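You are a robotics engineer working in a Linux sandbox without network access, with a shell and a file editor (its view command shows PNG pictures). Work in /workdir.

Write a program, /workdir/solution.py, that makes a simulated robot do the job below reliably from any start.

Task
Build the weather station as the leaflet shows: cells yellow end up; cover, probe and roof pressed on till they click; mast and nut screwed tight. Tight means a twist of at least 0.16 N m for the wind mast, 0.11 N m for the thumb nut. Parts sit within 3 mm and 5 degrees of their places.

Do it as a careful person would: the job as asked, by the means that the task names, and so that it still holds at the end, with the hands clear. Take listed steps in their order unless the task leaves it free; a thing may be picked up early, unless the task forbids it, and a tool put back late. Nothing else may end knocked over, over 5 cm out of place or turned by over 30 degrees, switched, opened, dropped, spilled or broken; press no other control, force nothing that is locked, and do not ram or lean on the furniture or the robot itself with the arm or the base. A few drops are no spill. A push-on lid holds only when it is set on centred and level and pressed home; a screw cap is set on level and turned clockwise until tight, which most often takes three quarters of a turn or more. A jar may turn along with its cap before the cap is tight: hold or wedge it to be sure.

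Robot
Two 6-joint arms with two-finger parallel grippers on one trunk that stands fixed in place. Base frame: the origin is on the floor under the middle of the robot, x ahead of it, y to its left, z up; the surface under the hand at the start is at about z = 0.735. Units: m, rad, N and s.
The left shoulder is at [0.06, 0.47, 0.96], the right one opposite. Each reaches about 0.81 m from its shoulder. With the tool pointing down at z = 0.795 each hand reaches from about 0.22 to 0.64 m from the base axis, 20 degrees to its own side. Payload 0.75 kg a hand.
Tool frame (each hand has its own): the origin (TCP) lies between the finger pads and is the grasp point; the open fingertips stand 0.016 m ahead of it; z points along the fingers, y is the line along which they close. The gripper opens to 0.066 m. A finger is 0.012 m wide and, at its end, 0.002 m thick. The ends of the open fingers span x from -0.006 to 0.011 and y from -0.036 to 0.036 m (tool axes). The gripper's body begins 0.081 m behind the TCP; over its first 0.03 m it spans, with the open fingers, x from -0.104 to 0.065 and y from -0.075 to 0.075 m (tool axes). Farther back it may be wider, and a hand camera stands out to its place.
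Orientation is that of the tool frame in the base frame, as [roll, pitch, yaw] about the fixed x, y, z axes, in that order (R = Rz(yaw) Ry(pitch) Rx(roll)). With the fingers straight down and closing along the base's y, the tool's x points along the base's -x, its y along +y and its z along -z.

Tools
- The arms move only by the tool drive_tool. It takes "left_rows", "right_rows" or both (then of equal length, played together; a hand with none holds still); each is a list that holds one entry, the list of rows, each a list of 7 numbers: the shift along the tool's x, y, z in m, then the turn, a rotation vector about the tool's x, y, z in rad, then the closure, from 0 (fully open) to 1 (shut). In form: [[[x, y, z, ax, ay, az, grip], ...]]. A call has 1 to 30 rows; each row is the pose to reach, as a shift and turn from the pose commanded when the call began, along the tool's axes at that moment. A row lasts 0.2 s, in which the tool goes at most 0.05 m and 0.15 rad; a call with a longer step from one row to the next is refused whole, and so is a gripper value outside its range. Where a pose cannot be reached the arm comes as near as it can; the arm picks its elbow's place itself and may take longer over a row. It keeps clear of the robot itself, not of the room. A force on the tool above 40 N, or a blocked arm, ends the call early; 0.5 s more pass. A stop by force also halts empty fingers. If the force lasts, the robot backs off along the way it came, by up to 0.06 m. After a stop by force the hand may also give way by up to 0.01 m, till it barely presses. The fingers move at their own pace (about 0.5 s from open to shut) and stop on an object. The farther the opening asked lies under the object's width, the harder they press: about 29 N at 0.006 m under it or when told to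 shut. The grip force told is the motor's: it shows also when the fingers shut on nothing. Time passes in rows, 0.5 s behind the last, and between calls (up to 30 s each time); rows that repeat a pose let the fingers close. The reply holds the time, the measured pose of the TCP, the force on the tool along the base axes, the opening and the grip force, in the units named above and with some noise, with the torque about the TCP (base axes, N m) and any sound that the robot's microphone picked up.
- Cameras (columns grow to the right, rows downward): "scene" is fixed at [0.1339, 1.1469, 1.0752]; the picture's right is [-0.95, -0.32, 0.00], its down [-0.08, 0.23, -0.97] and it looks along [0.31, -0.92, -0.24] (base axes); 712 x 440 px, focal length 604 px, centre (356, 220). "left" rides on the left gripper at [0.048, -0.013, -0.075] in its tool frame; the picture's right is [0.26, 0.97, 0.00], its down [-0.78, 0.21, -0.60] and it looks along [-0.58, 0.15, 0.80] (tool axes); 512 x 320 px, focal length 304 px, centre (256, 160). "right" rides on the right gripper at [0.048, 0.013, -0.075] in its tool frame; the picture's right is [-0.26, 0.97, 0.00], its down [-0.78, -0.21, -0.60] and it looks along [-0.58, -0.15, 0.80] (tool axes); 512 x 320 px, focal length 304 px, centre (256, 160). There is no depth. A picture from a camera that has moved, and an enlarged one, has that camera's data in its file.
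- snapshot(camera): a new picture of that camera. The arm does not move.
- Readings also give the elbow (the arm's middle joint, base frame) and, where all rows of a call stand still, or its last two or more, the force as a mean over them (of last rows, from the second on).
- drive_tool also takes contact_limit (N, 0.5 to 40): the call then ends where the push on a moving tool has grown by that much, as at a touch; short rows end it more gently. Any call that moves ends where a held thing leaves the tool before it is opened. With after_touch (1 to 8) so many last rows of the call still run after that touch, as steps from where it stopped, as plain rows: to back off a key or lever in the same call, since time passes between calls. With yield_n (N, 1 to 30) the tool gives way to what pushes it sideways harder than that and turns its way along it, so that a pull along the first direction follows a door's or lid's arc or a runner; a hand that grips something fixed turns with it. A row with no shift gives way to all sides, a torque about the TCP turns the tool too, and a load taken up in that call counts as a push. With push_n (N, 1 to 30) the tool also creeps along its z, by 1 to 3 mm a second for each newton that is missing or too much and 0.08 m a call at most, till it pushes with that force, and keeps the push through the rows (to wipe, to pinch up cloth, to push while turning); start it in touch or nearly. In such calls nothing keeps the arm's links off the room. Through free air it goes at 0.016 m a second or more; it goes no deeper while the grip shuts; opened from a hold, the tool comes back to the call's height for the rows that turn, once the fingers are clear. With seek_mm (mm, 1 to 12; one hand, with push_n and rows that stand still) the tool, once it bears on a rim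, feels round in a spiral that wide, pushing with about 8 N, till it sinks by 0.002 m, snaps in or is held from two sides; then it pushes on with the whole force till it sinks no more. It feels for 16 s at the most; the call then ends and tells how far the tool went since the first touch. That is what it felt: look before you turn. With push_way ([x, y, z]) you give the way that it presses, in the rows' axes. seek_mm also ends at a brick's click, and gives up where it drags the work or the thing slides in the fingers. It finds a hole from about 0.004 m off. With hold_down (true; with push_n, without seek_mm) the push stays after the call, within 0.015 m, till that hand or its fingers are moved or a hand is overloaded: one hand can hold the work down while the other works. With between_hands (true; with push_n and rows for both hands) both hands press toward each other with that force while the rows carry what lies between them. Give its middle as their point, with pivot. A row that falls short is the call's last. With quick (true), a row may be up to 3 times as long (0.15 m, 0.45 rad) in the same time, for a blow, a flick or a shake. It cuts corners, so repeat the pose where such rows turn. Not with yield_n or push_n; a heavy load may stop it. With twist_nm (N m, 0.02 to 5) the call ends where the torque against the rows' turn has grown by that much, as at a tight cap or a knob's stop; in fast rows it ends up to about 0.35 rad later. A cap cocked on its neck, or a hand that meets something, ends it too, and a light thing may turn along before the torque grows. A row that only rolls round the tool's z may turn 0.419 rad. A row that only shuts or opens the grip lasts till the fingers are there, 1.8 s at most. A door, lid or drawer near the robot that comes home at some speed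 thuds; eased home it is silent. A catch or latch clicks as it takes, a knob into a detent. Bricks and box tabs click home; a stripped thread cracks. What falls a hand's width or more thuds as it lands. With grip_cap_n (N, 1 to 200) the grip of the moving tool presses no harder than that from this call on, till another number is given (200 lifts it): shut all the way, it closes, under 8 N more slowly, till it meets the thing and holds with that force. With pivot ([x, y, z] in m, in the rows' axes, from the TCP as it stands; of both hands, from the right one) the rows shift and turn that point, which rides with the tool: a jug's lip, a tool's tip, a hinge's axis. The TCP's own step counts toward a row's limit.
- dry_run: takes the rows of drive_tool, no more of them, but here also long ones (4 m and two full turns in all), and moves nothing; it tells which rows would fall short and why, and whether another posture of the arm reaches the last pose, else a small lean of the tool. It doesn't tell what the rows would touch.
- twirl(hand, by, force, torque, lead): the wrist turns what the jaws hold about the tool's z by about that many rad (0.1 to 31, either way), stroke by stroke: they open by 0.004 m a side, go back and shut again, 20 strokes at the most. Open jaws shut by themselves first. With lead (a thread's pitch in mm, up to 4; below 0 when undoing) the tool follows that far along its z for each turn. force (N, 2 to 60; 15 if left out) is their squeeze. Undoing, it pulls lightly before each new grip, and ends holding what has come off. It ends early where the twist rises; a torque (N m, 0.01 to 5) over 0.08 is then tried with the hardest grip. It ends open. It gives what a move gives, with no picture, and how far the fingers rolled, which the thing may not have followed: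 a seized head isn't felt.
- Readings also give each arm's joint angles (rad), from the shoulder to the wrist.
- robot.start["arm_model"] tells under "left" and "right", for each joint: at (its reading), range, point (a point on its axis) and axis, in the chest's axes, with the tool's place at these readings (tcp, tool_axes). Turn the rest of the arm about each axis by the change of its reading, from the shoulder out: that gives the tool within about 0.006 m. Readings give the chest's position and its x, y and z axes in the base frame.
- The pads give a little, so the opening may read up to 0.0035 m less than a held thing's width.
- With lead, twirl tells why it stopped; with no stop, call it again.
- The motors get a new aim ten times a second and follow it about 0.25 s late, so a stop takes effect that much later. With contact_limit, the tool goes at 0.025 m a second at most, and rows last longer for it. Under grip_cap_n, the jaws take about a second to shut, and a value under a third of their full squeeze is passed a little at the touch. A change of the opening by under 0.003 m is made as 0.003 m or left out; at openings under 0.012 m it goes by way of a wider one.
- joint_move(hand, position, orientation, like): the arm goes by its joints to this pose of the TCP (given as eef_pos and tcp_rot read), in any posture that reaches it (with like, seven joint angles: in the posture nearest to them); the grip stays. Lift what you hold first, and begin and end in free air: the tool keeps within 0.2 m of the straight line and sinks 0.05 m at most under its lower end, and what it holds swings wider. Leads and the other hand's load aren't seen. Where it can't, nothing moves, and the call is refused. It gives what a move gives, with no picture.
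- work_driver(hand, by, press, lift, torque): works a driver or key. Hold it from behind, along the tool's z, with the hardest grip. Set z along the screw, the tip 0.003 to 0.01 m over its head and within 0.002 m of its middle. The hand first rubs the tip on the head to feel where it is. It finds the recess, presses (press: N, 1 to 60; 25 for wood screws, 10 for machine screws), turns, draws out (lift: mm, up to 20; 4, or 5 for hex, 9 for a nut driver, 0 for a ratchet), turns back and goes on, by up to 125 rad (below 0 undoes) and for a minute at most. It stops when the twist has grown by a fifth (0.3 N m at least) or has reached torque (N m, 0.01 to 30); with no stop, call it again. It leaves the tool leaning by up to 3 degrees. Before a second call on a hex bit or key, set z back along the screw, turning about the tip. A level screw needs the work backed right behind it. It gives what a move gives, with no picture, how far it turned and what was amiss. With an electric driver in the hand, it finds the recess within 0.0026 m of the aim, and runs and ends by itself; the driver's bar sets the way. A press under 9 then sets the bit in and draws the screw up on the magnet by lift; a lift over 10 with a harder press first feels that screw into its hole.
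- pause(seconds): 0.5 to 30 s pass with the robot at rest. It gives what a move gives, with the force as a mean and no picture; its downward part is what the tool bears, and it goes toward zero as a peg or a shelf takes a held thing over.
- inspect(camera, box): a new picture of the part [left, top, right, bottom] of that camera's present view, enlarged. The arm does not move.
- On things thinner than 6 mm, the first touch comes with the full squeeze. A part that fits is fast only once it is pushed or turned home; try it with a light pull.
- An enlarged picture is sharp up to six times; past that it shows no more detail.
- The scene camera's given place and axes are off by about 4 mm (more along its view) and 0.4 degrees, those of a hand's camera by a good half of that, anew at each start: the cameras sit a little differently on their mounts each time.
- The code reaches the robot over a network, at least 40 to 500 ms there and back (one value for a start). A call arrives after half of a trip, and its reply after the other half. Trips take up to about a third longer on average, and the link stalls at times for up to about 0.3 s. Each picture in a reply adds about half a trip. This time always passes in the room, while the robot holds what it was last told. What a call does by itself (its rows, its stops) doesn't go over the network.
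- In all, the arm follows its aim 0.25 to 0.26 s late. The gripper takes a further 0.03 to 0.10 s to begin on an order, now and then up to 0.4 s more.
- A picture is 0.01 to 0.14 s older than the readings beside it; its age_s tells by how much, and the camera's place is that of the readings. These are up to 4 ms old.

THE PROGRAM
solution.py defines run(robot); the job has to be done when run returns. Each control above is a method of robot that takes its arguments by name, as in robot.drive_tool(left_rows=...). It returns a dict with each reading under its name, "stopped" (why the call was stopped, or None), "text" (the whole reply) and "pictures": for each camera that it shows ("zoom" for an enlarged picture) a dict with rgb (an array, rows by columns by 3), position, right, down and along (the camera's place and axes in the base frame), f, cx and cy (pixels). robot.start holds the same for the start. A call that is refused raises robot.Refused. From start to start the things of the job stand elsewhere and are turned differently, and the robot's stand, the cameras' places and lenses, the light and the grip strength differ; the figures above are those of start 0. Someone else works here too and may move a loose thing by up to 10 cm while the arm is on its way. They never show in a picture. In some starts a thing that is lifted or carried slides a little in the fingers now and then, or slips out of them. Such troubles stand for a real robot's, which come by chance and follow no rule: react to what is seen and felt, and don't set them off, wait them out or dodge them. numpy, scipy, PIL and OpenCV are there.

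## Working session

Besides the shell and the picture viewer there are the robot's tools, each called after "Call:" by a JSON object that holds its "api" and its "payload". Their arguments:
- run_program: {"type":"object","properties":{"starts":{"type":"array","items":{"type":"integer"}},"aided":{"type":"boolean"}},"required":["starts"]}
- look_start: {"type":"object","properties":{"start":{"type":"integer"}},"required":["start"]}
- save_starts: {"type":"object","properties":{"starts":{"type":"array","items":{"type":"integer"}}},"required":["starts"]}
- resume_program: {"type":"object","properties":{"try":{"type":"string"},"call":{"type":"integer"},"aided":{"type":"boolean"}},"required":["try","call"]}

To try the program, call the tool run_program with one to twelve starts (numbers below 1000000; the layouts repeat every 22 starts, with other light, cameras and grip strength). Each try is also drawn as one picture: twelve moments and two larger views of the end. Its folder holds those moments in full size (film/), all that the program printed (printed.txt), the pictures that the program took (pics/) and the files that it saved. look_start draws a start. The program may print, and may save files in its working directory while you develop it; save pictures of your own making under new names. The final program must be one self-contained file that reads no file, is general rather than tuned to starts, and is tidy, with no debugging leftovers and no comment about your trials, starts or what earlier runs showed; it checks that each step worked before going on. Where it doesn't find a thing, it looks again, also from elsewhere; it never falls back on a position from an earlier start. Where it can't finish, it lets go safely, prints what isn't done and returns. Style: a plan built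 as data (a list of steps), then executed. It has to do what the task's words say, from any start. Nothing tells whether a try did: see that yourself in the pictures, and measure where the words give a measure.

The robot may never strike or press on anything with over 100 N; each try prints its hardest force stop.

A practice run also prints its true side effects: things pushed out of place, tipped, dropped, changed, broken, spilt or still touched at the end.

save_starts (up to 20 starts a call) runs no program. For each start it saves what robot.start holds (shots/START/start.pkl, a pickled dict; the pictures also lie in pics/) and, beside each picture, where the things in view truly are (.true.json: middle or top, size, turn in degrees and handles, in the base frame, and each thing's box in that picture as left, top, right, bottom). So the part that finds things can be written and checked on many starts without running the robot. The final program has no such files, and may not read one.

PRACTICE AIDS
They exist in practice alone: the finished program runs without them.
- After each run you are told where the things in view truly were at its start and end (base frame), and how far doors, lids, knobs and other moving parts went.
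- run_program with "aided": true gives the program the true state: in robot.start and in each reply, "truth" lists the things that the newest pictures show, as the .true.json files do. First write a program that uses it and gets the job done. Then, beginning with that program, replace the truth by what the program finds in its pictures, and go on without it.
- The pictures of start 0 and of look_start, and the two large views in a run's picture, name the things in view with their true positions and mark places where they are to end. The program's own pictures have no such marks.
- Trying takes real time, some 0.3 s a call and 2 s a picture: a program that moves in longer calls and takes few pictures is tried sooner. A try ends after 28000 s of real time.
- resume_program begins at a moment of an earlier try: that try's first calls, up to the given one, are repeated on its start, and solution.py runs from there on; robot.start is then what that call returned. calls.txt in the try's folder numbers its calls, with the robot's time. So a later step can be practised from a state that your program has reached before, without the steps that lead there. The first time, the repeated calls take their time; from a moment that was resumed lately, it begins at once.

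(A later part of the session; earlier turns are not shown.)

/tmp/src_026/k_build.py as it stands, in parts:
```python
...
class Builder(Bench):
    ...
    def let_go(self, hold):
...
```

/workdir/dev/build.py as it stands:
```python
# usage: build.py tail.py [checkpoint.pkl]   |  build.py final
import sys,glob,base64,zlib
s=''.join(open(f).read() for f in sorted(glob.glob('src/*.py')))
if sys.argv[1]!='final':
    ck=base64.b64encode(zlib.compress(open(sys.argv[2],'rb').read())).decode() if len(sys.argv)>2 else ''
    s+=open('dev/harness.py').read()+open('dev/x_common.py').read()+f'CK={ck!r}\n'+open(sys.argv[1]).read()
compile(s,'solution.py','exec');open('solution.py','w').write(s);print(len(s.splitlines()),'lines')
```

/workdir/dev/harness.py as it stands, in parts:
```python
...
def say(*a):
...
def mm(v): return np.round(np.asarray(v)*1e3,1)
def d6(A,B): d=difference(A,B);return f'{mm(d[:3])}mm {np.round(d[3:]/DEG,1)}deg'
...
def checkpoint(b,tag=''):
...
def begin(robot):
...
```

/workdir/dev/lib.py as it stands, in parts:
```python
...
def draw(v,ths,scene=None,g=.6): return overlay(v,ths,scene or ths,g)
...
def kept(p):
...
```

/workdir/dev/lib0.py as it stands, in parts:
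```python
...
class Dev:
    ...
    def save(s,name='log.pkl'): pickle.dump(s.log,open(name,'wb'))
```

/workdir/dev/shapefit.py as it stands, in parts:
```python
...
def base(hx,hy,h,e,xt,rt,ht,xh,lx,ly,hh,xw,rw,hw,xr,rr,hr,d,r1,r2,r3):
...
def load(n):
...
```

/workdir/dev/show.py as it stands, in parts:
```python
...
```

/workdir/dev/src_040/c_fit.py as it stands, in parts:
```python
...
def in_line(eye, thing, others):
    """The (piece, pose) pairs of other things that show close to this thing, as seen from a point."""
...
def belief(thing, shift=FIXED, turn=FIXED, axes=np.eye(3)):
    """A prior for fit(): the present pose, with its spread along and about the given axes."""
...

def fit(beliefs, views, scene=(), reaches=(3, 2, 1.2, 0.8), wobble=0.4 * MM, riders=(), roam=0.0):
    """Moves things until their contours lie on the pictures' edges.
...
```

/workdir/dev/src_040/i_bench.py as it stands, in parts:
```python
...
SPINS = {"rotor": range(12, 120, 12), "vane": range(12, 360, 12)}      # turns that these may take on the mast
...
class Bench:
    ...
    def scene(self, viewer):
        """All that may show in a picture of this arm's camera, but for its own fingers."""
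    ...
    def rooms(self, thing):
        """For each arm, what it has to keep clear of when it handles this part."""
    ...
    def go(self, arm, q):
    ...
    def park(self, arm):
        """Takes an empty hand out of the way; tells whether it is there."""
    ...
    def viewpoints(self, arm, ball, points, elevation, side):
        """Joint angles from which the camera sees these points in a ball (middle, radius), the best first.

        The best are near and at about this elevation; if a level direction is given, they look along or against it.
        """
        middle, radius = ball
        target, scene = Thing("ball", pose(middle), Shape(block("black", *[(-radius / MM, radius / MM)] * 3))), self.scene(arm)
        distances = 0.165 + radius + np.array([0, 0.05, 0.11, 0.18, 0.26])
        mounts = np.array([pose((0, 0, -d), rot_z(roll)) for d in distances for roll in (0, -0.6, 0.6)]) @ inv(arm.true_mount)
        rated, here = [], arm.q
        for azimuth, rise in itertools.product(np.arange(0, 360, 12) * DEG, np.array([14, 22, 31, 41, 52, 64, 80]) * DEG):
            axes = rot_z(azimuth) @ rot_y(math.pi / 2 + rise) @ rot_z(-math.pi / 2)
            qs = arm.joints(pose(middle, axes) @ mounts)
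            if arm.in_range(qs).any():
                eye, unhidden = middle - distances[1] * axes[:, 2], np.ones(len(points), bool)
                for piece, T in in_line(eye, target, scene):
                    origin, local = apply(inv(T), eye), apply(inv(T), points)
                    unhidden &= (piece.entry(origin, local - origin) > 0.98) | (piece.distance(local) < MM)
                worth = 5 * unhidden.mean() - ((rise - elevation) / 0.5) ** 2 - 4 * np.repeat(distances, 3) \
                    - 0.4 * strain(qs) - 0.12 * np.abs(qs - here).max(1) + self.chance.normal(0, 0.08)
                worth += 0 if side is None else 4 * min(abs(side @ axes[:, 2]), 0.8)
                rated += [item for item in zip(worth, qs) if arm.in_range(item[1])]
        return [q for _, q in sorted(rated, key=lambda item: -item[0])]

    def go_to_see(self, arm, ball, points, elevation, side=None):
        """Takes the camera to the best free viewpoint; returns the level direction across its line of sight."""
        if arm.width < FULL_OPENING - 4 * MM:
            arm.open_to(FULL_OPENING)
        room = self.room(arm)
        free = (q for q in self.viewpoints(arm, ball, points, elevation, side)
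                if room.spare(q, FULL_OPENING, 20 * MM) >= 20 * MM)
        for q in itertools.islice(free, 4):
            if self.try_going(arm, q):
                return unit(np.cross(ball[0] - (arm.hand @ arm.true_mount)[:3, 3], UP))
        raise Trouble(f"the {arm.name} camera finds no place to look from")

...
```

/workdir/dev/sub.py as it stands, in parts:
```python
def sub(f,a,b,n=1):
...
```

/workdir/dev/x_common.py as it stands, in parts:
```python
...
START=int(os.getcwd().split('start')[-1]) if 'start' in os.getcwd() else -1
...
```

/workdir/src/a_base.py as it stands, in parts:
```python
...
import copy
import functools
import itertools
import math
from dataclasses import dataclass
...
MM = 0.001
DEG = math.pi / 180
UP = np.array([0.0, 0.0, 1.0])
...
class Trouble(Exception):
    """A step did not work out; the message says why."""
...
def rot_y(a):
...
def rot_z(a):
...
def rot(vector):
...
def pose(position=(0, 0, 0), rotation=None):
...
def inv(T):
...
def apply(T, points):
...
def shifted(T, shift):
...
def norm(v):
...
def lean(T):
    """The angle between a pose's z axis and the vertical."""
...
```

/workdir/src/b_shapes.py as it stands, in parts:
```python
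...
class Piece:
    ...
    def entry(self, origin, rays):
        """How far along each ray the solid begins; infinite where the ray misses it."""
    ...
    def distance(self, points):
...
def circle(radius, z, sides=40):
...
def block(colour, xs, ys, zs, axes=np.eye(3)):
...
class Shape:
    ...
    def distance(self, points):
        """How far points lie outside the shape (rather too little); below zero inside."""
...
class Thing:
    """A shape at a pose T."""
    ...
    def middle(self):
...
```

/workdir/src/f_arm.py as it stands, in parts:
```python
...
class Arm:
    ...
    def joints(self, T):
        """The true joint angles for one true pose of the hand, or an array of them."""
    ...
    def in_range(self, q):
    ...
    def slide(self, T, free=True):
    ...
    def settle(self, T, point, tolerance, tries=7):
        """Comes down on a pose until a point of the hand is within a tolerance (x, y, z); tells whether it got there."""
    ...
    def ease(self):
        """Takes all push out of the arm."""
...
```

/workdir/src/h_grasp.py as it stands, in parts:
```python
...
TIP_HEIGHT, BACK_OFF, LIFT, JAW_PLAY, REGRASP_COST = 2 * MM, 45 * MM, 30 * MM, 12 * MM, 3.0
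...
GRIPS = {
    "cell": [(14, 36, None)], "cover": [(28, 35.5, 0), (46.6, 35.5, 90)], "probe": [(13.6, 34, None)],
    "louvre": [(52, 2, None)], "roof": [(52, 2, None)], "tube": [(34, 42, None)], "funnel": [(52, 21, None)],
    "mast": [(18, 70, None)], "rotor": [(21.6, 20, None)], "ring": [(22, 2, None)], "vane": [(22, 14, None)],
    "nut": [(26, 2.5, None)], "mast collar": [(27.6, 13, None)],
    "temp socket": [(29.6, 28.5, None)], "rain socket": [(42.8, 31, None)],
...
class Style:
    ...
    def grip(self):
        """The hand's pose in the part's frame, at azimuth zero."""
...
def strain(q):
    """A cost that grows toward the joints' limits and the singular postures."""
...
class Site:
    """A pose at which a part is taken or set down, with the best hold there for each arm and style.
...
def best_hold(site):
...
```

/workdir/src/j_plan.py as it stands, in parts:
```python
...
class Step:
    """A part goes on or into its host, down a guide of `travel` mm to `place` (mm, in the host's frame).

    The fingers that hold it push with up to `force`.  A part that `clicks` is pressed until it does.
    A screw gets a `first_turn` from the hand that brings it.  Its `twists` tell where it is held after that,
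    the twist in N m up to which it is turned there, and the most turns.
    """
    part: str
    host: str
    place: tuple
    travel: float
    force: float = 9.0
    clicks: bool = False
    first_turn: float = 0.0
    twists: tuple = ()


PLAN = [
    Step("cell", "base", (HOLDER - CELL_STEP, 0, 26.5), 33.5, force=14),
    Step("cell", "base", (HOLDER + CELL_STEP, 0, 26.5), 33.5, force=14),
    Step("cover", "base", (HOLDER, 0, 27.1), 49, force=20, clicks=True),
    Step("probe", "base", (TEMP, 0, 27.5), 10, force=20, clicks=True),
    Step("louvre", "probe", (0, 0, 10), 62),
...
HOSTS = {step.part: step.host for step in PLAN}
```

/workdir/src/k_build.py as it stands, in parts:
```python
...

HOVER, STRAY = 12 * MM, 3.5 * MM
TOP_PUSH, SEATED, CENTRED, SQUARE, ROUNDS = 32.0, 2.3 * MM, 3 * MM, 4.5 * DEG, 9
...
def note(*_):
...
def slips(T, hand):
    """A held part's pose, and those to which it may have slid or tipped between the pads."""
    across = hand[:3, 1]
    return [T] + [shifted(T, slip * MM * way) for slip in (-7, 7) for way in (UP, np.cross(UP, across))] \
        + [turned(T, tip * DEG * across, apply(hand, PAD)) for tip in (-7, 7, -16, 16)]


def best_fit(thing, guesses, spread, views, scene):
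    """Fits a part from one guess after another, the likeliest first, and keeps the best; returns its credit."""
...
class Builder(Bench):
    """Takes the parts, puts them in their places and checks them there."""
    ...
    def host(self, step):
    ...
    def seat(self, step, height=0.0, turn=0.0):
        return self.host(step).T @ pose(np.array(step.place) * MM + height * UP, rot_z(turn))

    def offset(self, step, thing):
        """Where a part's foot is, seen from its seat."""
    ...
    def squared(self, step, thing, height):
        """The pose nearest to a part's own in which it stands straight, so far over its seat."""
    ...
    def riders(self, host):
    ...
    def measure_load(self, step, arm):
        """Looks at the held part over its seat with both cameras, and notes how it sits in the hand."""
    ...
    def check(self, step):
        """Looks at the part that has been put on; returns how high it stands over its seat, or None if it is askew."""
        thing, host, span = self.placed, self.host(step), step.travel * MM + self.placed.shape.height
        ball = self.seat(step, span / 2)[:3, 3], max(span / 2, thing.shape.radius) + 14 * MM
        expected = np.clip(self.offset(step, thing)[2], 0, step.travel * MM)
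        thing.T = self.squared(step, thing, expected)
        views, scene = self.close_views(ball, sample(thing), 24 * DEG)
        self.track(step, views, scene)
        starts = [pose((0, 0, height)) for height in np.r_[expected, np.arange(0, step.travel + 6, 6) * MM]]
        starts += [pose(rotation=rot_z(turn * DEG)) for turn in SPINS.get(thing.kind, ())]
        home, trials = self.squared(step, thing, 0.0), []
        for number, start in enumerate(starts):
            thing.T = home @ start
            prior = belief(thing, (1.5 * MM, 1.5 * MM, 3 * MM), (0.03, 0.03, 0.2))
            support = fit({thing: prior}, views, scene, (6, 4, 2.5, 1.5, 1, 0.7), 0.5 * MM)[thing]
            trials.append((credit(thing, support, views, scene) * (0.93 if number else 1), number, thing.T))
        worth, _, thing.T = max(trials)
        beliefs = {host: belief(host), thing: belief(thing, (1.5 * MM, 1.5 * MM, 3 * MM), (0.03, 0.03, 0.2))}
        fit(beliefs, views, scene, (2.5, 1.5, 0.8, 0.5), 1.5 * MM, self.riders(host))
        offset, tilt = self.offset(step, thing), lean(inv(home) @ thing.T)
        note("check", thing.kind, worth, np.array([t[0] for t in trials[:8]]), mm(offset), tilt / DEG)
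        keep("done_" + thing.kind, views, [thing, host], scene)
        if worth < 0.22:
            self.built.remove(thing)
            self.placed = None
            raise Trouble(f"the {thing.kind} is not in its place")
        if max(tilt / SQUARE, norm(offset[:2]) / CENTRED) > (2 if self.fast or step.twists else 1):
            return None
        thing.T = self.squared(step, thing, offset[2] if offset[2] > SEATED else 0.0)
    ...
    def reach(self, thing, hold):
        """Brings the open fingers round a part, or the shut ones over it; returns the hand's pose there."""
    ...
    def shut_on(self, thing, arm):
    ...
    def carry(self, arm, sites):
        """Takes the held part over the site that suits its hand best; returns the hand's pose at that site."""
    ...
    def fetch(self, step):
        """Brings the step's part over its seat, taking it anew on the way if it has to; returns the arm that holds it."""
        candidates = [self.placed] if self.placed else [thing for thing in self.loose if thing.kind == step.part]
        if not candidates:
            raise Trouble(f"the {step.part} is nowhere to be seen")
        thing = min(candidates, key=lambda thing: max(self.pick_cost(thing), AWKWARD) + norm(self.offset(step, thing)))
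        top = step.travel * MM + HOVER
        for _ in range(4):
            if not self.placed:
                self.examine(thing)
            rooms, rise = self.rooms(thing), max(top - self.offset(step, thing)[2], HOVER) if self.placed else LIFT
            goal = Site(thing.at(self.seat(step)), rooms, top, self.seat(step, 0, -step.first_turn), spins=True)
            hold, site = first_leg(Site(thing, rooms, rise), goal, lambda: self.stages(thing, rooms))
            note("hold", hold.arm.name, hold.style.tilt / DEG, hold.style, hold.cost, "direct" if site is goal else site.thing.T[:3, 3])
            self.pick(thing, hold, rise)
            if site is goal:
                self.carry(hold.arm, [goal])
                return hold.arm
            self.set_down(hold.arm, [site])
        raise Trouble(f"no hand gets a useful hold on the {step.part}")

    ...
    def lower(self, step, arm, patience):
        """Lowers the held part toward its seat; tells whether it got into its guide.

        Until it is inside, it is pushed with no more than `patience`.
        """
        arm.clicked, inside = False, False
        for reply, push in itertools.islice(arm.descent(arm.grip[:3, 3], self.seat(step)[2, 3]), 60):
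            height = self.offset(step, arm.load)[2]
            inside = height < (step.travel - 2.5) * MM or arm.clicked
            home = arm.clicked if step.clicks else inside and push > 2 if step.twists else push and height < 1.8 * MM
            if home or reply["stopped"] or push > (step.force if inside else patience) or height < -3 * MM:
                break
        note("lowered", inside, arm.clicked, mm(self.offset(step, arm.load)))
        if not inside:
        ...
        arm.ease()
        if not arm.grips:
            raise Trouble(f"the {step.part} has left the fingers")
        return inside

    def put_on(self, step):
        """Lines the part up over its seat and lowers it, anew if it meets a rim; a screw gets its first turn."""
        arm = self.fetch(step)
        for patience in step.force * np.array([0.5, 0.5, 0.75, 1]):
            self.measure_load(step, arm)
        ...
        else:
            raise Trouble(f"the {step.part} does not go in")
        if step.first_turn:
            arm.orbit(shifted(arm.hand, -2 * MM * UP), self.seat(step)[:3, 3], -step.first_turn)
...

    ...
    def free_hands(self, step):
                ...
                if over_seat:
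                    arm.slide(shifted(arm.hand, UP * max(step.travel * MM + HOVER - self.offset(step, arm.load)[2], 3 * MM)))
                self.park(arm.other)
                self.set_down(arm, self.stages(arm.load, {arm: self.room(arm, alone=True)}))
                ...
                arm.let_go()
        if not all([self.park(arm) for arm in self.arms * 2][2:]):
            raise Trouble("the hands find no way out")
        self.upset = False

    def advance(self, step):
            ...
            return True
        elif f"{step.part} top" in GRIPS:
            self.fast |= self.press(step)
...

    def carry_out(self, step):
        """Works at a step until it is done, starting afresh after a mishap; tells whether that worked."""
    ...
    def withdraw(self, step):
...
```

View /workdir/pics/a.png

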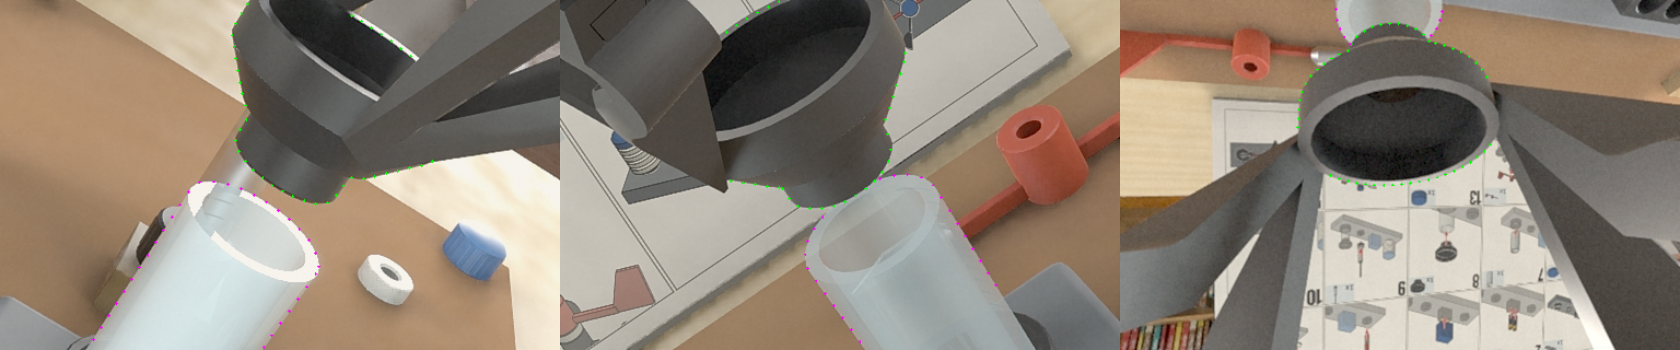

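```bash
cd /workdir && export OMP_NUM_THREADS=1 OPENBLAS_NUM_THREADS=1 && python3 - <<'E'
exec(open('dev/sub.py').read())
s=open('src/i_bench.py').read()
a=s.index('        middle, radius = ball\n');b=s.index('    def go_to_see')
sub('i',s[a:b],'''        (middle, radius), scene, queue = ball, self.scene(arm), []
        target = Thing("ball", pose(middle), Shape(block("black", *[(-radius / MM, radius / MM)] * 3)))
        distances = np.repeat(0.165 + radius + np.array([0, 0.05, 0.11, 0.18, 0.26]), 3)
        mounts = np.array([pose((0, 0, -d), rot_z(roll)) for d, roll in zip(distances, itertools.cycle((0, -0.6, 0.6)))])

        @functools.cache
        def hidden(*eye):
            seen = np.ones(len(points), bool)
            for piece, T in in_line(np.array(eye), target, scene):
                origin, local = apply(inv(T), eye), apply(inv(T), points)
                seen &= (piece.entry(origin, local - origin) > 0.98) | (piece.distance(local) < MM)
            return 1 - seen.mean()

        for azimuth, rise in itertools.product(np.arange(0, 360, 12) * DEG, np.array([14, 22, 31, 41, 52, 64, 80]) * DEG):
            axes = rot_z(azimuth) @ rot_y(math.pi / 2 + rise) @ rot_z(-math.pi / 2)
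            cameras = pose(middle, axes) @ mounts
            qs = arm.joints(cameras @ inv(arm.true_mount))
            costs = ((rise - elevation) / 0.5) ** 2 + 4 * distances + 0.4 * strain(qs) + 0.12 * np.abs(qs - arm.q).max(1)
            costs += self.chance.normal(0, 0.08) - (0 if side is None else 4 * min(abs(side @ axes[:, 2]), 0.8))
            queue += [(costs[k], tuple(cameras[k, :3, 3]), tuple(qs[k])) for k in np.flatnonzero(arm.in_range(qs))]
        heapq.heapify(queue)
        while queue:
            cost, eye, q = heapq.heappop(queue)
            if eye:
                heapq.heappush(queue, (cost + 5 * hidden(*eye), (), q))
            else:
                yield np.array(q)

''')
sub('a','import functools\n','import functools\nimport heapq\n')
s=open('src/k_build.py').read()
a=s.index('        starts = [pose((0, 0, height))');b=s.index('        offset, tilt = self.offset(step, thing)')
sub('k',s[a:b],'''        guesses = [pose((0, 0, height)) for height in np.r_[expected, np.arange(0, step.travel + 6, 6) * MM]]
        guesses += [pose(rotation=rot_z(turn * DEG)) for turn in SPINS.get(thing.kind, ())]
        guesses += [pose((0, 0, (step.travel - 2) * MM), rot(tip)) for tip in circle(PERCHED, 0, 8)]
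        home, spread = self.squared(step, thing, 0.0), ((1.5 * MM, 1.5 * MM, 3 * MM), (0.05, 0.05, 0.2))
        worth = best_fit(thing, home @ guesses, spread, views, scene)
        beliefs = {host: belief(host), thing: belief(thing, *spread)}
        fit(beliefs, views, scene, (2.5, 1.5, 0.8, 0.5), 1.5 * MM, self.riders(host))
''')
sub('k',' np.array([t[0] for t in trials[:8]]),','')
sub('k','HOVER, STRAY = 12 * MM, 3.5 * MM','HOVER, STRAY, PERCHED = 12 * MM, 3.5 * MM, 20 * DEG')
E
cat > dev/e17.py <<'E'
from lib import *
import lib
lib.note=lambda *a:None
def chk(f,show=False):
    V,(thing,host),scene=kept(f);kind=thing.kind
    step=min((s for s in PLAN if s.part==kind),key=lambda s:norm(apply(inv(host.T),thing.T[:3,3])-np.array(s.place)*MM))
    b=Builder.__new__(Builder);b.base=host;b.built=[]
    o0=b.offset(step,thing);t0=lean(inv(host.T)@thing.T)
    expected=np.clip(o0[2],0,step.travel*MM)
    guesses = [pose((0, 0, height)) for height in np.r_[expected, np.arange(0, step.travel + 6, 6) * MM]]
    guesses += [pose(rotation=rot_z(turn * DEG)) for turn in SPINS.get(thing.kind, ())]
    guesses += [pose((0, 0, (step.travel - 2) * MM), rot(tip)) for tip in circle(PERCHED, 0, 8)]
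    home, spread = b.squared(step, thing, 0.0), ((1.5 * MM, 1.5 * MM, 3 * MM), (0.05, 0.05, 0.2))
    worth = best_fit(thing, home @ guesses, spread, V, scene)
    fit({host: belief(host), thing: belief(thing, *spread)}, V, scene, (2.5, 1.5, 0.8, 0.5), 1.5 * MM,[t for t in scene if t.kind in HOSTS and t not in(thing,host) and (host.kind=='base' and norm(apply(inv(host.T),t.middle)[1])<.01 and t.middle[2]>.77 or HOSTS[t.kind]==host.kind and norm(apply(inv(host.T),t.middle)[:2])<.015)])
    o,t=b.offset(step,thing),lean(inv(home)@thing.T)
    if show or t>3*DEG or norm(o[:2])>2*MM or abs(o[2]-o0[2])>1.5*MM or worth<.45: print(f,round(worth,2),mm(o),round(t/DEG,1),'was',mm(o0),round(t0/DEG,1),flush=True)
    if show: Image.fromarray(np.hstack([cv2.resize(draw(v,[thing,host],scene),(560,350)) for v in V])).save('pics/a.png')
chk('runs/040_start16/o0179_done_funnel.pkl',True)
fs=sorted(glob.glob('runs/039_start*/o*_done_*.pkl'));print(len(fs))
for f in fs: chk(f)
E
time python3 dev/e17.py
```

```text
runs/040_start16/o0179_done_funnel.pkl 0.49 [-3.1 -3.7  8.7] 28.3 was [ 2.1  1.4 10.4] 1.2
212
runs/039_start22/o0569_done_louvre.pkl 0.83 [ 0.7 -0.4 -0.4] 3.1 was [ 0.7 -0.4 -0.1] 3.0
runs/039_start22/o0615_done_louvre.pkl 0.84 [ 0.7  0.1 -0.4] 3.7 was [ 0.6  0.  -0.2] 3.7
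runs/039_start22/o1008_done_rotor.pkl 0.8 [-2.8 -1.8 -1.5] 0.1 was [-2.9 -1.9 -1.9] 0.2
runs/039_start24/o0495_done_louvre.pkl 0.89 [ 0.3  0.3 -0.6] 4.1 was [ 0.4  0.4 -0.4] 4.0
runs/039_start25/o0515_done_louvre.pkl 0.83 [ 1.1  0.9 16.8] 25.6 was [ 1.3  0.8 16.9] 25.2
runs/039_start25/o0556_done_louvre.pkl 0.84 [ 0.3 -0.3 -0.2] 3.3 was [ 0.2 -0.3 -0. ] 3.4
runs/039_start27/o0307_done_probe.pkl 0.83 [-0.8  0.5  0.3] 3.4 was [-0.3  0.1  1. ] 3.4
runs/039_start27/o0471_done_louvre.pkl 0.8 [-0.1  0.3 -0.2] 4.0 was [-0.2  0.3 -0.1] 3.6
runs/039_start27/o0618_done_louvre.pkl 0.84 [-0.7  0.2 -0.9] 5.3 was [-0.7  0.1 -0.5] 5.2
runs/039_start27/o0800_done_louvre.pkl 0.86 [-0.4 -0.6 -0.8] 3.4 was [-0.4 -0.5 -0.5] 3.3
runs/039_start27/o0927_done_louvre.pkl 0.8 [-0.4 -0.3 -0.9] 4.2 was [-0.4 -0.3 -0.5] 4.1
runs/039_start27/o1118_done_mast.pkl 0.59 [1.4 2.4 1.6] 1.0 was [1.2 3.2 0.6] 1.1
runs/039_start27/o1241_done_mast.pkl 0.7 [ 1.5 -2.8 -0.3] 1.0 was [ 1.1 -1.6 -0.7] 0.8
runs/039_start27/o1278_done_mast.pkl 0.74 [ 0.2  2.6 -2.2] 0.9 was [-0.   2.6 -2.2] 0.9
runs/039_start28/o0138_done_cell.pkl 0.78 [2.2 0.4 0.5] 2.3 was [1.6 0.5 0.5] 1.5
runs/039_start28/o0328_done_probe.pkl 0.94 [ 0.  -0.3  1.4] 3.6 was [ 0.1 -0.3  1.4] 3.6
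runs/039_start28/o0385_done_louvre.pkl 0.81 [-0.1 -0.1 -0.3] 3.7 was [-0.1 -0.1 -0.2] 3.3
runs/039_start28/o0470_done_louvre.pkl 0.82 [-0.6  0.2 -0.8] 5.7 was [-0.7  0.2 -0.5] 5.6
runs/039_start28/o0515_done_louvre.pkl 0.79 [-0.3  0.7 -0.6] 4.8 was [-0.2  0.8 -0.5] 4.8
runs/039_start28/o0573_done_louvre.pkl 0.81 [-0.2  0.2 -1.1] 4.3 was [-0.4  0.3 -0.6] 4.2
runs/039_start28/o0712_done_louvre.pkl 0.83 [-0.5  0.1 -0.8] 4.9 was [-0.4  0.  -0.5] 4.7
runs/039_start28/o0800_done_louvre.pkl 0.83 [-0.4  0.3 -0.6] 4.2 was [-0.4  0.4 -0.4] 4.1
runs/039_start28/o0973_done_mast.pkl 0.83 [ 0.5 -0.4  4.8] 0.4 was [0.4 0.  1.7] 0.4
runs/039_start29/o0137_done_cell.pkl 0.75 [ 2.3 -0.   0.4] 2.3 was [ 1.9 -0.1  0.4] 1.7
runs/039_start29/o0308_done_probe.pkl 0.93 [-0.1 -0.3  1.3] 3.2 was [-0.  -0.2  1.3] 3.3
runs/039_start29/o0367_done_louvre.pkl 0.88 [-0.3  0.7 -0.5] 3.3 was [-0.3  0.6 -0.3] 2.8
runs/039_start29/o0420_done_louvre.pkl 0.86 [-0.3 -0.3 -0.7] 5.4 was [-0.3 -0.3 -0.4] 5.3
runs/039_start29/o0465_done_louvre.pkl 0.85 [ 0.2 -0.6 -0.9] 4.5 was [ 0.2 -0.6 -0.6] 4.3
runs/039_start29/o0624_done_louvre.pkl 0.88 [ 0.3 -0.4 -0.4] 5.1 was [ 0.2 -0.4 -0.2] 5.0
runs/039_start29/o0705_done_louvre.pkl 0.86 [ 0.6 -0.3 -0.9] 3.8 was [ 0.6 -0.3 -0.5] 3.7
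runs/039_start29/o0922_done_mast.pkl 0.63 [-1.5 -2.2  5.3] 0.7 was [-1.8 -3.2  4.7] 2.5
runs/039_start29/o2043_done_rotor.pkl 0.02 [-0.   1.4 12.3] 3.2 was [-2.  -3.1 15.3] 1.7
runs/039_start30/o0183_done_cell.pkl 0.37 [-0.   1.8  0.1] 2.6 was [1.  1.  0.2] 1.5
runs/039_start30/o0236_done_cover.pkl 0.73 [-0.3 -0.  28. ] 13.6 was [ 1.3 -0.2 27.5] 11.3
runs/039_start30/o0378_done_louvre.pkl 0.82 [-0.2  0.1 17.7] 25.4 was [-0.5 -0.1 17.8] 24.6
runs/039_start32/o0802_done_mast.pkl 0.82 [1.3 0.1 4.3] 0.4 was [1.5 0.3 1.1] 0.5
runs/039_start32/o0949_done_mast.pkl 0.65 [ 1.3 -2.7 -0.1] 1.4 was [ 1.2 -2.9 -0. ] 1.5
runs/039_start33/o0451_done_louvre.pkl 0.87 [ 0.1 -0.3 -0.3] 3.1 was [ 0.1 -0.3 -0.2] 2.7
runs/039_start33/o0498_done_louvre.pkl 0.86 [-0.3  0.1 -0.6] 3.9 was [-0.4  0.1 -0.3] 3.6
runs/039_start33/o0554_done_louvre.pkl 0.87 [-0.4  0.1 -0.8] 5.2 was [-0.4  0.2 -0.5] 5.1
runs/039_start33/o0591_done_louvre.pkl 0.88 [-0.5  0.  -0.3] 5.2 was [-0.5 -0.  -0.1] 5.1
runs/039_start33/o0633_done_louvre.pkl 0.86 [-0.5  0.1 -0.5] 5.0 was [-0.5  0.1 -0.3] 4.8
runs/039_start33/o0674_done_louvre.pkl 0.89 [-0.3  0.2 -0.8] 4.3 was [-0.3  0.2 -0.5] 4.1
runs/039_start33/o0721_done_louvre.pkl 0.9 [-0.5  0.1 -0.7] 5.6 was [-0.6  0.1 -0.4] 5.5
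runs/039_start33/o0760_done_louvre.pkl 0.88 [-0.5  0.1 -0.4] 5.2 was [-0.6  0.1 -0.2] 5.0
runs/039_start33/o0809_done_louvre.pkl 0.9 [-0.5  0.1 -0.5] 5.2 was [-0.6  0.1 -0.3] 5.1
real	2m17.129s
user	2m16.417s
sys	0m0.126s
```

View /workdir/pics/a.png

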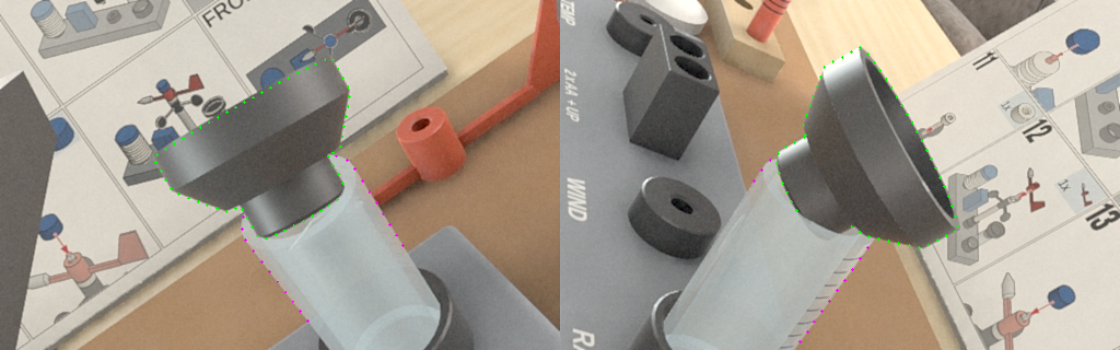

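```bash
cd /workdir && ls runs/039_start33 | grep -v "^o[0-9]\|^ck"; python3 dev/show.py 039_start28 0328_done_probe 0385_done 0470_done done_roof hover_probe; for s in 22 23 24 25 26 27 28 29 30 31 32 33; do echo $s $(grep -E "^check (probe|louvre|roof)" runs/039_start$s/log.txt | awk '{print substr($2,1,1) $NF}'); done; awk '/#### step 3/{f=1} /#### step 4/{f=0} f' runs/039_start28/log.txt | grep -v swoop | cut -c1-200
```

```text
calls.txt
film.png
log.txt
motion.pkl
printed.txt
solution.py
11 tiles
22 p0.66 l0.76 l1.89 l3.01 l3.69 r0.52
23 p0.46 l1.33 l1.69 l1.65 l1.70 r0.74
24 p0.89 l1.50 l1.52 l2.24 l3.99 r0.19
25 p0.18 l0.55 l1.53 l2.11 l25.13 l3.34 r0.65
26 p1.03 l0.57 l1.31 l2.43 l2.46 r1.46
27 p3.42 l3.59 l5.21 l1.16 l3.34 l4.09 r0.30
28 p3.55 l3.32 l5.57 l4.77 l4.12 l4.71 l2.63 l4.11 r0.34
29 p3.24 l2.81 l5.27 l4.27 l4.90 l2.77 l3.74 r3.11
30 p2.01 l24.63 l1.40 l1.63 l2.09 l2.52 r0.46
31 p1.21 l0.36
32 p0.66 l0.56 l0.15 l0.75 l1.67 r0.52
33 p2.67 l2.67 l3.57 l5.03 l5.10 l4.80 l4.12 l5.46 l5.07 l5.13 l2.85 r0.90
#### step 3 probe
examine probe (0.9896907216494846, 96) 0.93 [ 0.3 -0.3  1.1]mm [ 0.2 -0.2 -1. ]deg [631.8 264.5 787.3] 0.18
hold left 20.00 Style(tilt=0.3490658503988659, roll=0, span=13.6, low=34, azimuth=None, along=None, endwise=False) 0.23 direct
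pre (1.0, 42) 0.95 [-0.5  0.2 -0.3]mm [-0.1 -0.   0. ]deg
shut 12.50 13.60 [ 1.1 -0.2  0.5]mm [ 0.1 -0.1  0.1]deg
  track (0.8781512605042017, 209) base [-0.6  0.1  0.2]mm [-0.2  0.1 -0. ]deg host [-0.6  0.1  0.2]mm [-0.2  0.1 -0. ]deg
measure (0.8532110091743119, 93) 0.80 (0.8991596638655462, 214) [105, 95.79, 94.86] in hand [-0.3  0.2 -0.4]mm [-0.1  0.2 -0.7]deg open False
aligned True [-0.  -0.6 12.3]
    low [1.7 0.5] 11.90 f 0.00 F [3.93 0.27 4.3 ]
    low [0.7 1.3] 9.10 f 1.20 F [ 4.25 -0.12  5.8 ]
    low [0.7 1.3] 9.10 f 0.88 F [-4.51 -0.24  6.1 ]
    low [0.8 1.2] 9.00 f 2.30 F [-1.21 -1.77  8.5 ]
    low [0.9 1.1] 8.70 f 4.07 F [-1.64 -0.53 10.4 ]
    low [0.4 1. ] 7.30 f 6.29 F [8.56 1.15 8.7 ]
    low [0.7 1.2] 5.60 f 6.52 F [ 4.48 -0.34 12.8 ]
    low [0.9 1.1] 5.10 f 6.64 F [ 3.67 -0.09 15.2 ]
    low [0.6 1.4] 4.40 f 9.50 F [-0.32  0.17 14.8 ]
    low [0.6 1.6] 4.20 f 10.02 F [ 1.53 -0.32 17.7 ]
  [315] {} None heard: snap
    low [-0.  3.] 0.30 f 13.02 F [ 0.39  0.32 18.9 ]
lowered True True [-3.1 -0.6  0.3]
  track (0.7282608695652174, 134) base [ 0.7 -0.5 -0.2]mm [-0.   0.   0.1]deg host [ 0.7 -0.5 -0.2]mm [-0.   0.   0.1]deg
check probe 0.90 [0.9  0.85 0.85] [ 0.1 -0.3  1.4] 3.55
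== checkpoint 328 done probe real=1399 cpu=66 sim=781
```

View /workdir/pics/a.png

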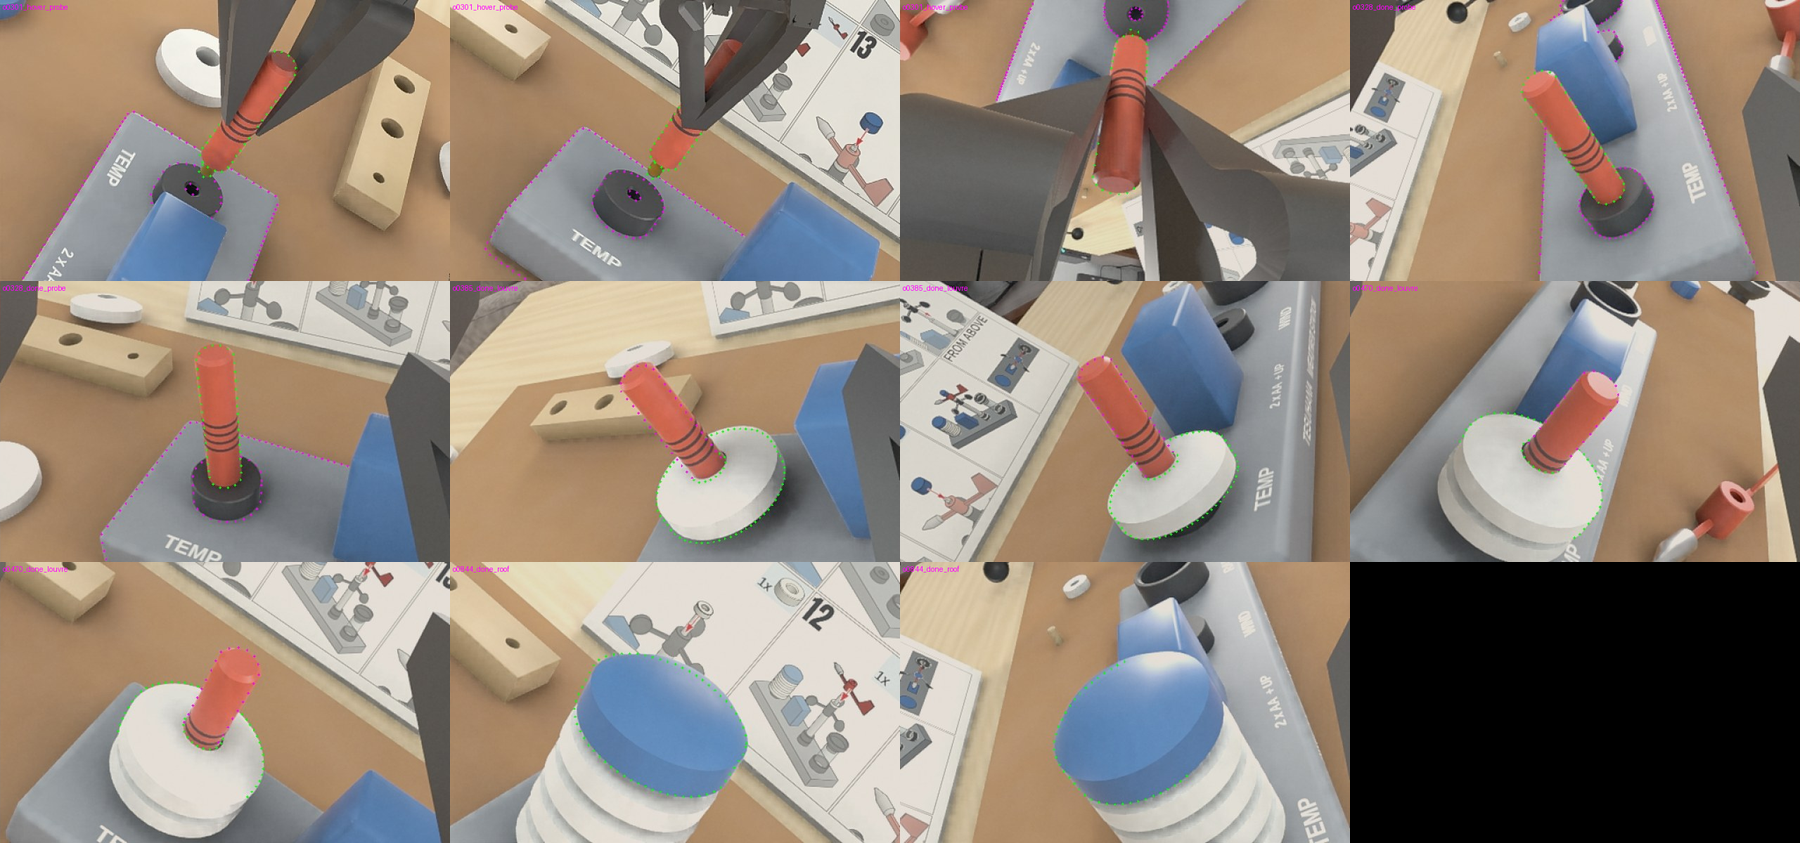

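```bash
cd /workdir && export OMP_NUM_THREADS=1 && grep -n "def track" -A16 dev/src_039/k_build.py | cut -c1-170; grep -n "if worth < 0.22" -A12 dev/src_039/k_build.py; cat > dev/e18.py <<'E'
from lib import *
for st in range(22,34):
    o=[]
    for f in sorted(glob.glob(f'runs/039_start{st}/o*_done_*.pkl')):
        if not any(k in f for k in('probe','louvre','roof')):continue
        V,(t,h),S=kept(f);o.append(f'{t.kind[0]}({t.T[0,2]/DEG:.1f},{t.T[1,2]/DEG:.1f})'+(f'/P({h.T[0,2]/DEG:.1f},{h.T[1,2]/DEG:.1f})' if t.kind!='probe' else ''))
    print(st,*o)
E
python3 dev/e18.py; for s in 22 23 24 25 26 27 28 29 30 31 32 33; do echo $s $(awk '/#### step 3/{f=1} /#### step 4/{f=0} f' runs/039_start$s/log.txt | grep -E "^hold" | cut -c1-16) $(awk '/#### step 3/{f=1} /#### step 4/{f=0} f' runs/039_start$s/log.txt | grep -E "  low|lowered" | tail -4 | sed 's/F .*//;s/low //'); done
```

```text
79:    def track(self, step, views, scene):
80-        """Follows the base, which may slide, and the step's host, which may lean."""
81-        host = self.host(step)
82-        before, hb = self.base.T.copy(), host.T.copy()
83-        prior = belief(self.base, (1.5 * MM, 1.5 * MM, 0.5 * MM), (0.002, 0.002, 0.006))
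84-        support = fit({self.base: prior}, views, scene, (5, 3, 2, 1.2), MM, self.riders(self.base))[self.base]
85-        if host is not self.base:
86-            fit({host: belief(host, (MM, MM, 0.5 * MM), 0.008)}, views, scene, (3, 2, 1.2), MM, self.riders(host))
87-        note("  track", support, "base", d6(before, self.base.T), "host", d6(hb, host.T))
88-        if support[0] < 0.35:
89-            raise Trouble("the station is not where it was")
90-
91-    def riders(self, host):
92-        return [thing for thing in self.built if thing is not self.placed and host.kind in ("base", HOSTS[thing.kind])]
93-
94-    def measure_load(self, step, arm):
95-        """Looks at the held part over its seat with both cameras, and notes how it sits in the hand."""
139:        if worth < 0.22:
140-            self.built.remove(thing)
141-            self.placed = None
142-            raise Trouble(f"the {thing.kind} is not in its place")
143-        if max(tilt / SQUARE, norm(offset[:2]) / CENTRED) > (2 if self.fast or step.twists else 1):
144-            return None
145-        thing.T = self.squared(step, thing, offset[2] if offset[2] > SEATED else 0.0)
146-        return offset[2]
147-
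148-    # Carrying
149-
150-    def reach(self, thing, hold):
151-        """Brings the open fingers round a part, or the shut ones over it; returns the hand's pose there."""
22 p(-0.6,-0.0) l(-0.4,0.3)/P(-1.1,-0.1) l(-0.0,-0.1)/P(-1.9,-0.5) l(0.1,-0.2)/P(-2.8,-1.2) l(-0.2,-0.2)/P(-3.5,-1.8) r(-2.4,-1.0)/P(-2.3,-1.5)
23 p(0.1,-0.0) l(-0.9,-0.1)/P(0.5,-0.1) l(-0.1,-0.2)/P(0.9,-1.6) l(-0.1,-0.2)/P(0.9,-1.5) l(0.2,-0.0)/P(1.3,-1.3) r(0.6,-1.0)/P(0.5,-1.8)
24 p(0.7,-0.2) l(-0.7,0.2)/P(0.8,0.3) l(-0.6,0.1)/P(0.9,-0.0) l(-0.3,-0.3)/P(2.0,-0.5) l(-0.1,0.0)/P(3.7,-1.4) r(1.6,-0.4)/P(1.7,-0.6)
25 p(0.2,-0.1) l(-0.1,0.2)/P(0.2,-0.3) l(0.1,0.0)/P(-0.0,-1.5) l(-0.1,-0.0)/P(0.3,-2.1) l(7.3,-25.7)/P(0.7,-2.6) l(-0.1,-0.2)/P(1.9,-3.0) r(1.4,-2.4)/P(1.4,-3.0)
26 p(-0.7,0.4) l(-0.5,0.1)/P(-1.0,0.5) l(-0.2,-0.1)/P(-0.5,-1.4) l(-0.2,0.1)/P(1.1,-1.9) l(-0.0,-0.0)/P(1.2,-2.2) r(0.4,-1.2)/P(1.1,-2.5)
27 p(-3.1,1.0) l(-0.2,0.3)/P(-3.5,1.7) l(-0.4,0.5)/P(-4.8,3.3) l(0.0,0.2)/P(-1.0,-0.3) l(0.1,0.1)/P(-3.2,-0.0) l(0.0,-0.0)/P(-4.0,-0.7) r(-4.1,0.3)/P(-4.2,0.0)
28 p(-1.5,3.4) l(-0.4,0.3)/P(-2.0,3.3) l(-0.3,-0.0)/P(-4.3,3.8) l(0.0,0.3)/P(-2.1,4.7) l(-0.2,-0.0)/P(-1.9,3.7) l(-0.1,-0.0)/P(-2.0,4.3) l(-0.3,-0.1)/P(-1.5,2.2) l(0.0,0.0)/P(-1.9,3.7) r(-0.8,3.8)/P(-1.0,3.5)
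29 p(-3.0,1.6) l(-0.5,0.0)/P(-2.3,2.2) l(0.0,0.2)/P(-4.7,2.5) l(-0.3,0.1)/P(-4.5,1.3) l(-0.5,0.0)/P(-5.4,0.7) l(-0.3,0.2)/P(-3.0,0.7) l(-0.2,-0.1)/P(-3.9,0.1) r(-5.3,1.6)/P(-4.0,-1.3)
30 p(-1.4,0.7) l(0.3,-24.0)/P(-1.4,-0.3) l(-0.4,0.3)/P(-1.5,-0.6) l(-0.2,-0.0)/P(-1.8,-0.6) l(-0.3,0.0)/P(-2.4,0.1) l(-0.0,-0.1)/P(-2.5,-0.8) r(-2.1,-0.5)/P(-2.3,-0.9)
31 p(-1.1,0.5) l(-0.5,0.6)/P(-0.9,0.7)
32 p(-0.2,-0.1) l(-0.5,0.3)/P(-0.3,-0.2) l(-0.1,-0.1)/P(0.0,0.0) l(-0.2,-0.1)/P(0.2,-0.6) l(-0.1,-0.1)/P(0.5,-1.7) r(0.7,-1.3)/P(0.2,-1.4)
33 p(-1.6,2.3) l(-0.2,-0.0)/P(-2.5,1.5) l(-0.4,0.2)/P(-3.4,2.2) l(0.1,0.3)/P(-4.1,3.1) l(-0.1,-0.1)/P(-4.3,2.9) l(-0.4,-0.0)/P(-4.2,3.0) l(-0.3,0.1)/P(-3.5,2.7) l(-0.1,-0.1)/P(-3.8,3.9) l(-0.2,-0.0)/P(-3.9,3.4) l(-0.2,0.1)/P(-3.7,3.8) l(-0.1,-0.2)/P(-2.1,1.9) r(-1.7,2.1)/P(-0.9,1.7)
22 hold left 10.00 [0.2 1. ] 4.00 f 6.90 [0.2 1. ] 3.90 f 7.34 [-0.1 0.9] 0.00 f 10.34 lowered True True [-0.4 -0.4 0. ]
23 hold left 10.00 [1.2 0.2] 2.10 f 7.87 [1.1 0.2] 1.60 f 7.91 [0.1 0.5] 0.20 f 10.91 lowered True True [-0.5 -0.6 0.2]
24 hold left 10.00 [-0.3 -0.8] 5.10 f 5.90 [-0.2 -0.8] 5.10 f 6.50 [-0.3 -0.8] 2.00 f 9.32 lowered True True [ 0.5 -0.4 2. ]
25 hold left 20.00 [-0.5 -0.5] 5.50 f 7.62 [-0.5 -0.5] 5.10 f 10.62 [-1.8 -0.4] 1.20 f 13.62 lowered True True [ 0.3 -1.2 1.2]
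26 hold left 20.00 [0.6 0.2] 4.20 f 9.50 [0.5 0.3] 3.70 f 9.98 [-1.4 0.1] 0.10 f 12.98 lowered True True [-0.3 -1.4 0.1]
27 hold left 28.00 [-0.7 0.8] 3.90 f 8.21 [-0.9 0.9] 3.90 f 8.57 [-1.9 1.6] -0.00 f 11.57 lowered True True [-1.6 -2.1 -0. ]
28 hold left 20.00 [0.6 1.4] 4.40 f 9.50 [0.6 1.6] 4.20 f 10.02 [-0. 3.] 0.30 f 13.02 lowered True True [-3.1 -0.6 0.3]
29 hold left 10.00 [ 0.2 -1.5] 4.00 f 5.07 [ 0.2 -1.4] 3.70 f 7.54 [-2.5 0.5] -0.60 f 10.54 lowered True True [-1. -1.8 -0.6]
30 hold left 20.00 [-0.6 0.3] 5.20 f 11.09 [-0.9 0.5] 4.50 f 14.09 [-2.3 0.5] 0.80 f 14.61 lowered True True [-0.2 -2.5 0.7]
31 hold left 10.00 [-0.2 -0.3] 5.30 f 8.98 [-0.2 -0.2] 5.00 f 11.98 [-1. 0.4] 0.80 f 14.98 lowered True True [-1. -1.2 0.8]
32 hold left 20.00 [ 1.1 -0.5] 4.40 f 9.42 [ 1.1 -0.3] 4.00 f 9.98 [-2.7 -0.4] -0.30 f 12.98 lowered True True [ 0. -2.5 -0.3]
33 hold left 28.00 [-0.4 0.2] 4.50 f 7.84 [-0.5 0.4] 4.20 f 8.43 [-0.9 1.7] 0.10 f 11.43 lowered True True [-2.1 -0.4 0.2]
```

```bash
cd /workdir && export OMP_NUM_THREADS=1 OPENBLAS_NUM_THREADS=1 && python3 - <<'E'
exec(open('dev/sub.py').read())
sub('h','"probe": [(13.6, 34, None)]','"probe": [(13.6, 56, None)]')
sub('k','''        return self.host(step).T @ pose(np.array(step.place) * MM + height * UP, rot_z(turn))
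''','''        """A level pose over the step's place, along the axis of its host."""
        return pose(apply(self.host(step).T, np.array(step.place) * MM + height * UP), self.base.T[:3, :3] @ rot_z(turn))
''')
sub('k','''        thing.T = self.squared(step, thing, offset[2] if offset[2] > SEATED else 0.0)
''','''        if not (step.clicks and self.fast):     # what has clicked keeps its slant
            thing.T = self.squared(step, thing, offset[2] if offset[2] > SEATED else 0.0)
''')
sub('k','''        """Brings the step's part over its seat, taking it anew on the way if it has to; returns the arm that holds it."""
''','''        """Takes the step's part, if need be anew by way of a stage; returns the arm that holds it, and its goal."""
''')
sub('k','''                self.carry(hold.arm, [goal])
                return hold.arm
''','''                return hold.arm, goal
''')
sub('k','''        """Lowers the held part toward its seat; tells whether it got into its guide.

        Until it is inside, it is pushed with no more than `patience`.
''','''        """Lowers the held part toward its seat; tells whether it got far enough to be let go.

        Until it is inside its guide, it is pushed with no more than `patience`.
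''')
sub('k','''            raise Trouble(f"the {step.part} has left the fingers")
        return inside
''','''            raise Trouble(f"the {step.part} has left the fingers")
        return inside if step.twists or step.pressable else height < 2 * SEATED

    def lift_off(self, step, arm):
        arm.slide(shifted(arm.hand, UP * max(step.travel * MM + HOVER - self.offset(step, arm.load)[2], 3 * MM)))
''')
s=open('src/k_build.py').read()
a=s.index('        arm = self.fetch(step)\n');b=s.index('        else:\n            raise Trouble(f"the {step.part} does not go in")')
sub('k',s[a:b],'''        arm, goal = self.fetch(step)
        self.carry(arm, [goal])
        for patience in step.force * np.array([0.5, 0.5, 0.75, 1]):
            self.measure_load(step, arm)
            if lean(arm.load.T) > TIPPED:
                self.carry(arm, [goal])
                self.measure_load(step, arm)
            hand = self.squared(step, arm.load, (step.travel + 3) * MM) @ inv(arm.grip)
            aligned = arm.settle(hand, arm.grip[:3, 3], np.array([0.7, 0.7, 2]) * MM)
            note("aligned", aligned, mm(self.offset(step, arm.load)))
            if aligned and self.lower(step, arm, patience):
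                break
            self.lift_off(step, arm)
''')
sub('k','''                    arm.slide(shifted(arm.hand, UP * max(step.travel * MM + HOVER - self.offset(step, arm.load)[2], 3 * MM)))
                self.park''','''                    self.lift_off(step, arm)
                self.park''')
sub('k','''elif f"{step.part} top" in GRIPS:''','''elif step.pressable:''')
sub('k','HOVER, STRAY, PERCHED = 12 * MM, 3.5 * MM, 20 * DEG','HOVER, STRAY, TIPPED, PERCHED = 12 * MM, 3.5 * MM, 8 * DEG, 20 * DEG')
sub('k','for tip in (-7, 7, -16, 16)]','for tip in (-7, 7, -16, 16, -28, 28)]')
sub('j','''    twists: tuple = ()
''','''    twists: tuple = ()

    @property
    def pressable(self):
        return f"{self.part} top" in GRIPS
''')
sub('k','''        if not all([self.park(arm) for arm in self.arms * 2][2:]):
            raise Trouble("the hands find no way out")
''','''        self.park(self.arms[1])
        for arm in self.arms:
            if not self.park(arm):
                arm.slide(shifted(arm.hand, LIFT * UP))
                raise Trouble(f"the {arm.name} hand finds no way out")
''')
E
cat > dev/t_parts.py <<'E'
def run(robot):
    b=begin(robot)
    try:
        step=PLAN[3];say('#### step 3 probe');b.carry_out(step);checkpoint(b,'probe');t=b.placed;say('LEAN',t.T[:2,2]/DEG)
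        if START%2:
            for push in([.008,0,0],[0,.015,0]):
                hold=best_hold(Site(t,b.rooms(t)));arm=hold.arm;b.reach(t,hold);b.shut_on(t,arm);h=arm.hand
                arm.slide(shifted(h,push),free=False);say('PUSHED',d6(h,arm.hand),arm.force);arm.ease();say('EASED',d6(h,arm.hand));arm.let_go();b.check(step);say('LEAN',t.T[:2,2]/DEG)
        else:
            for k in(4,8): say('#### step',k);b.carry_out(PLAN[k]);say('LEAN',b.placed.T[:2,2]/DEG)
        b.withdraw(step)
    except Exception: say(traceback.format_exc());print(traceback.format_exc()[-600:])
E
python3 dev/build.py dev/t_parts.py; python3 dev/lint.py
```

```text
2552 lines
unused ['MOTION', 'WANT', 'WAYS', '_', 'drive', 'run', 'sys']
unused methods []
unknown attrs []
```

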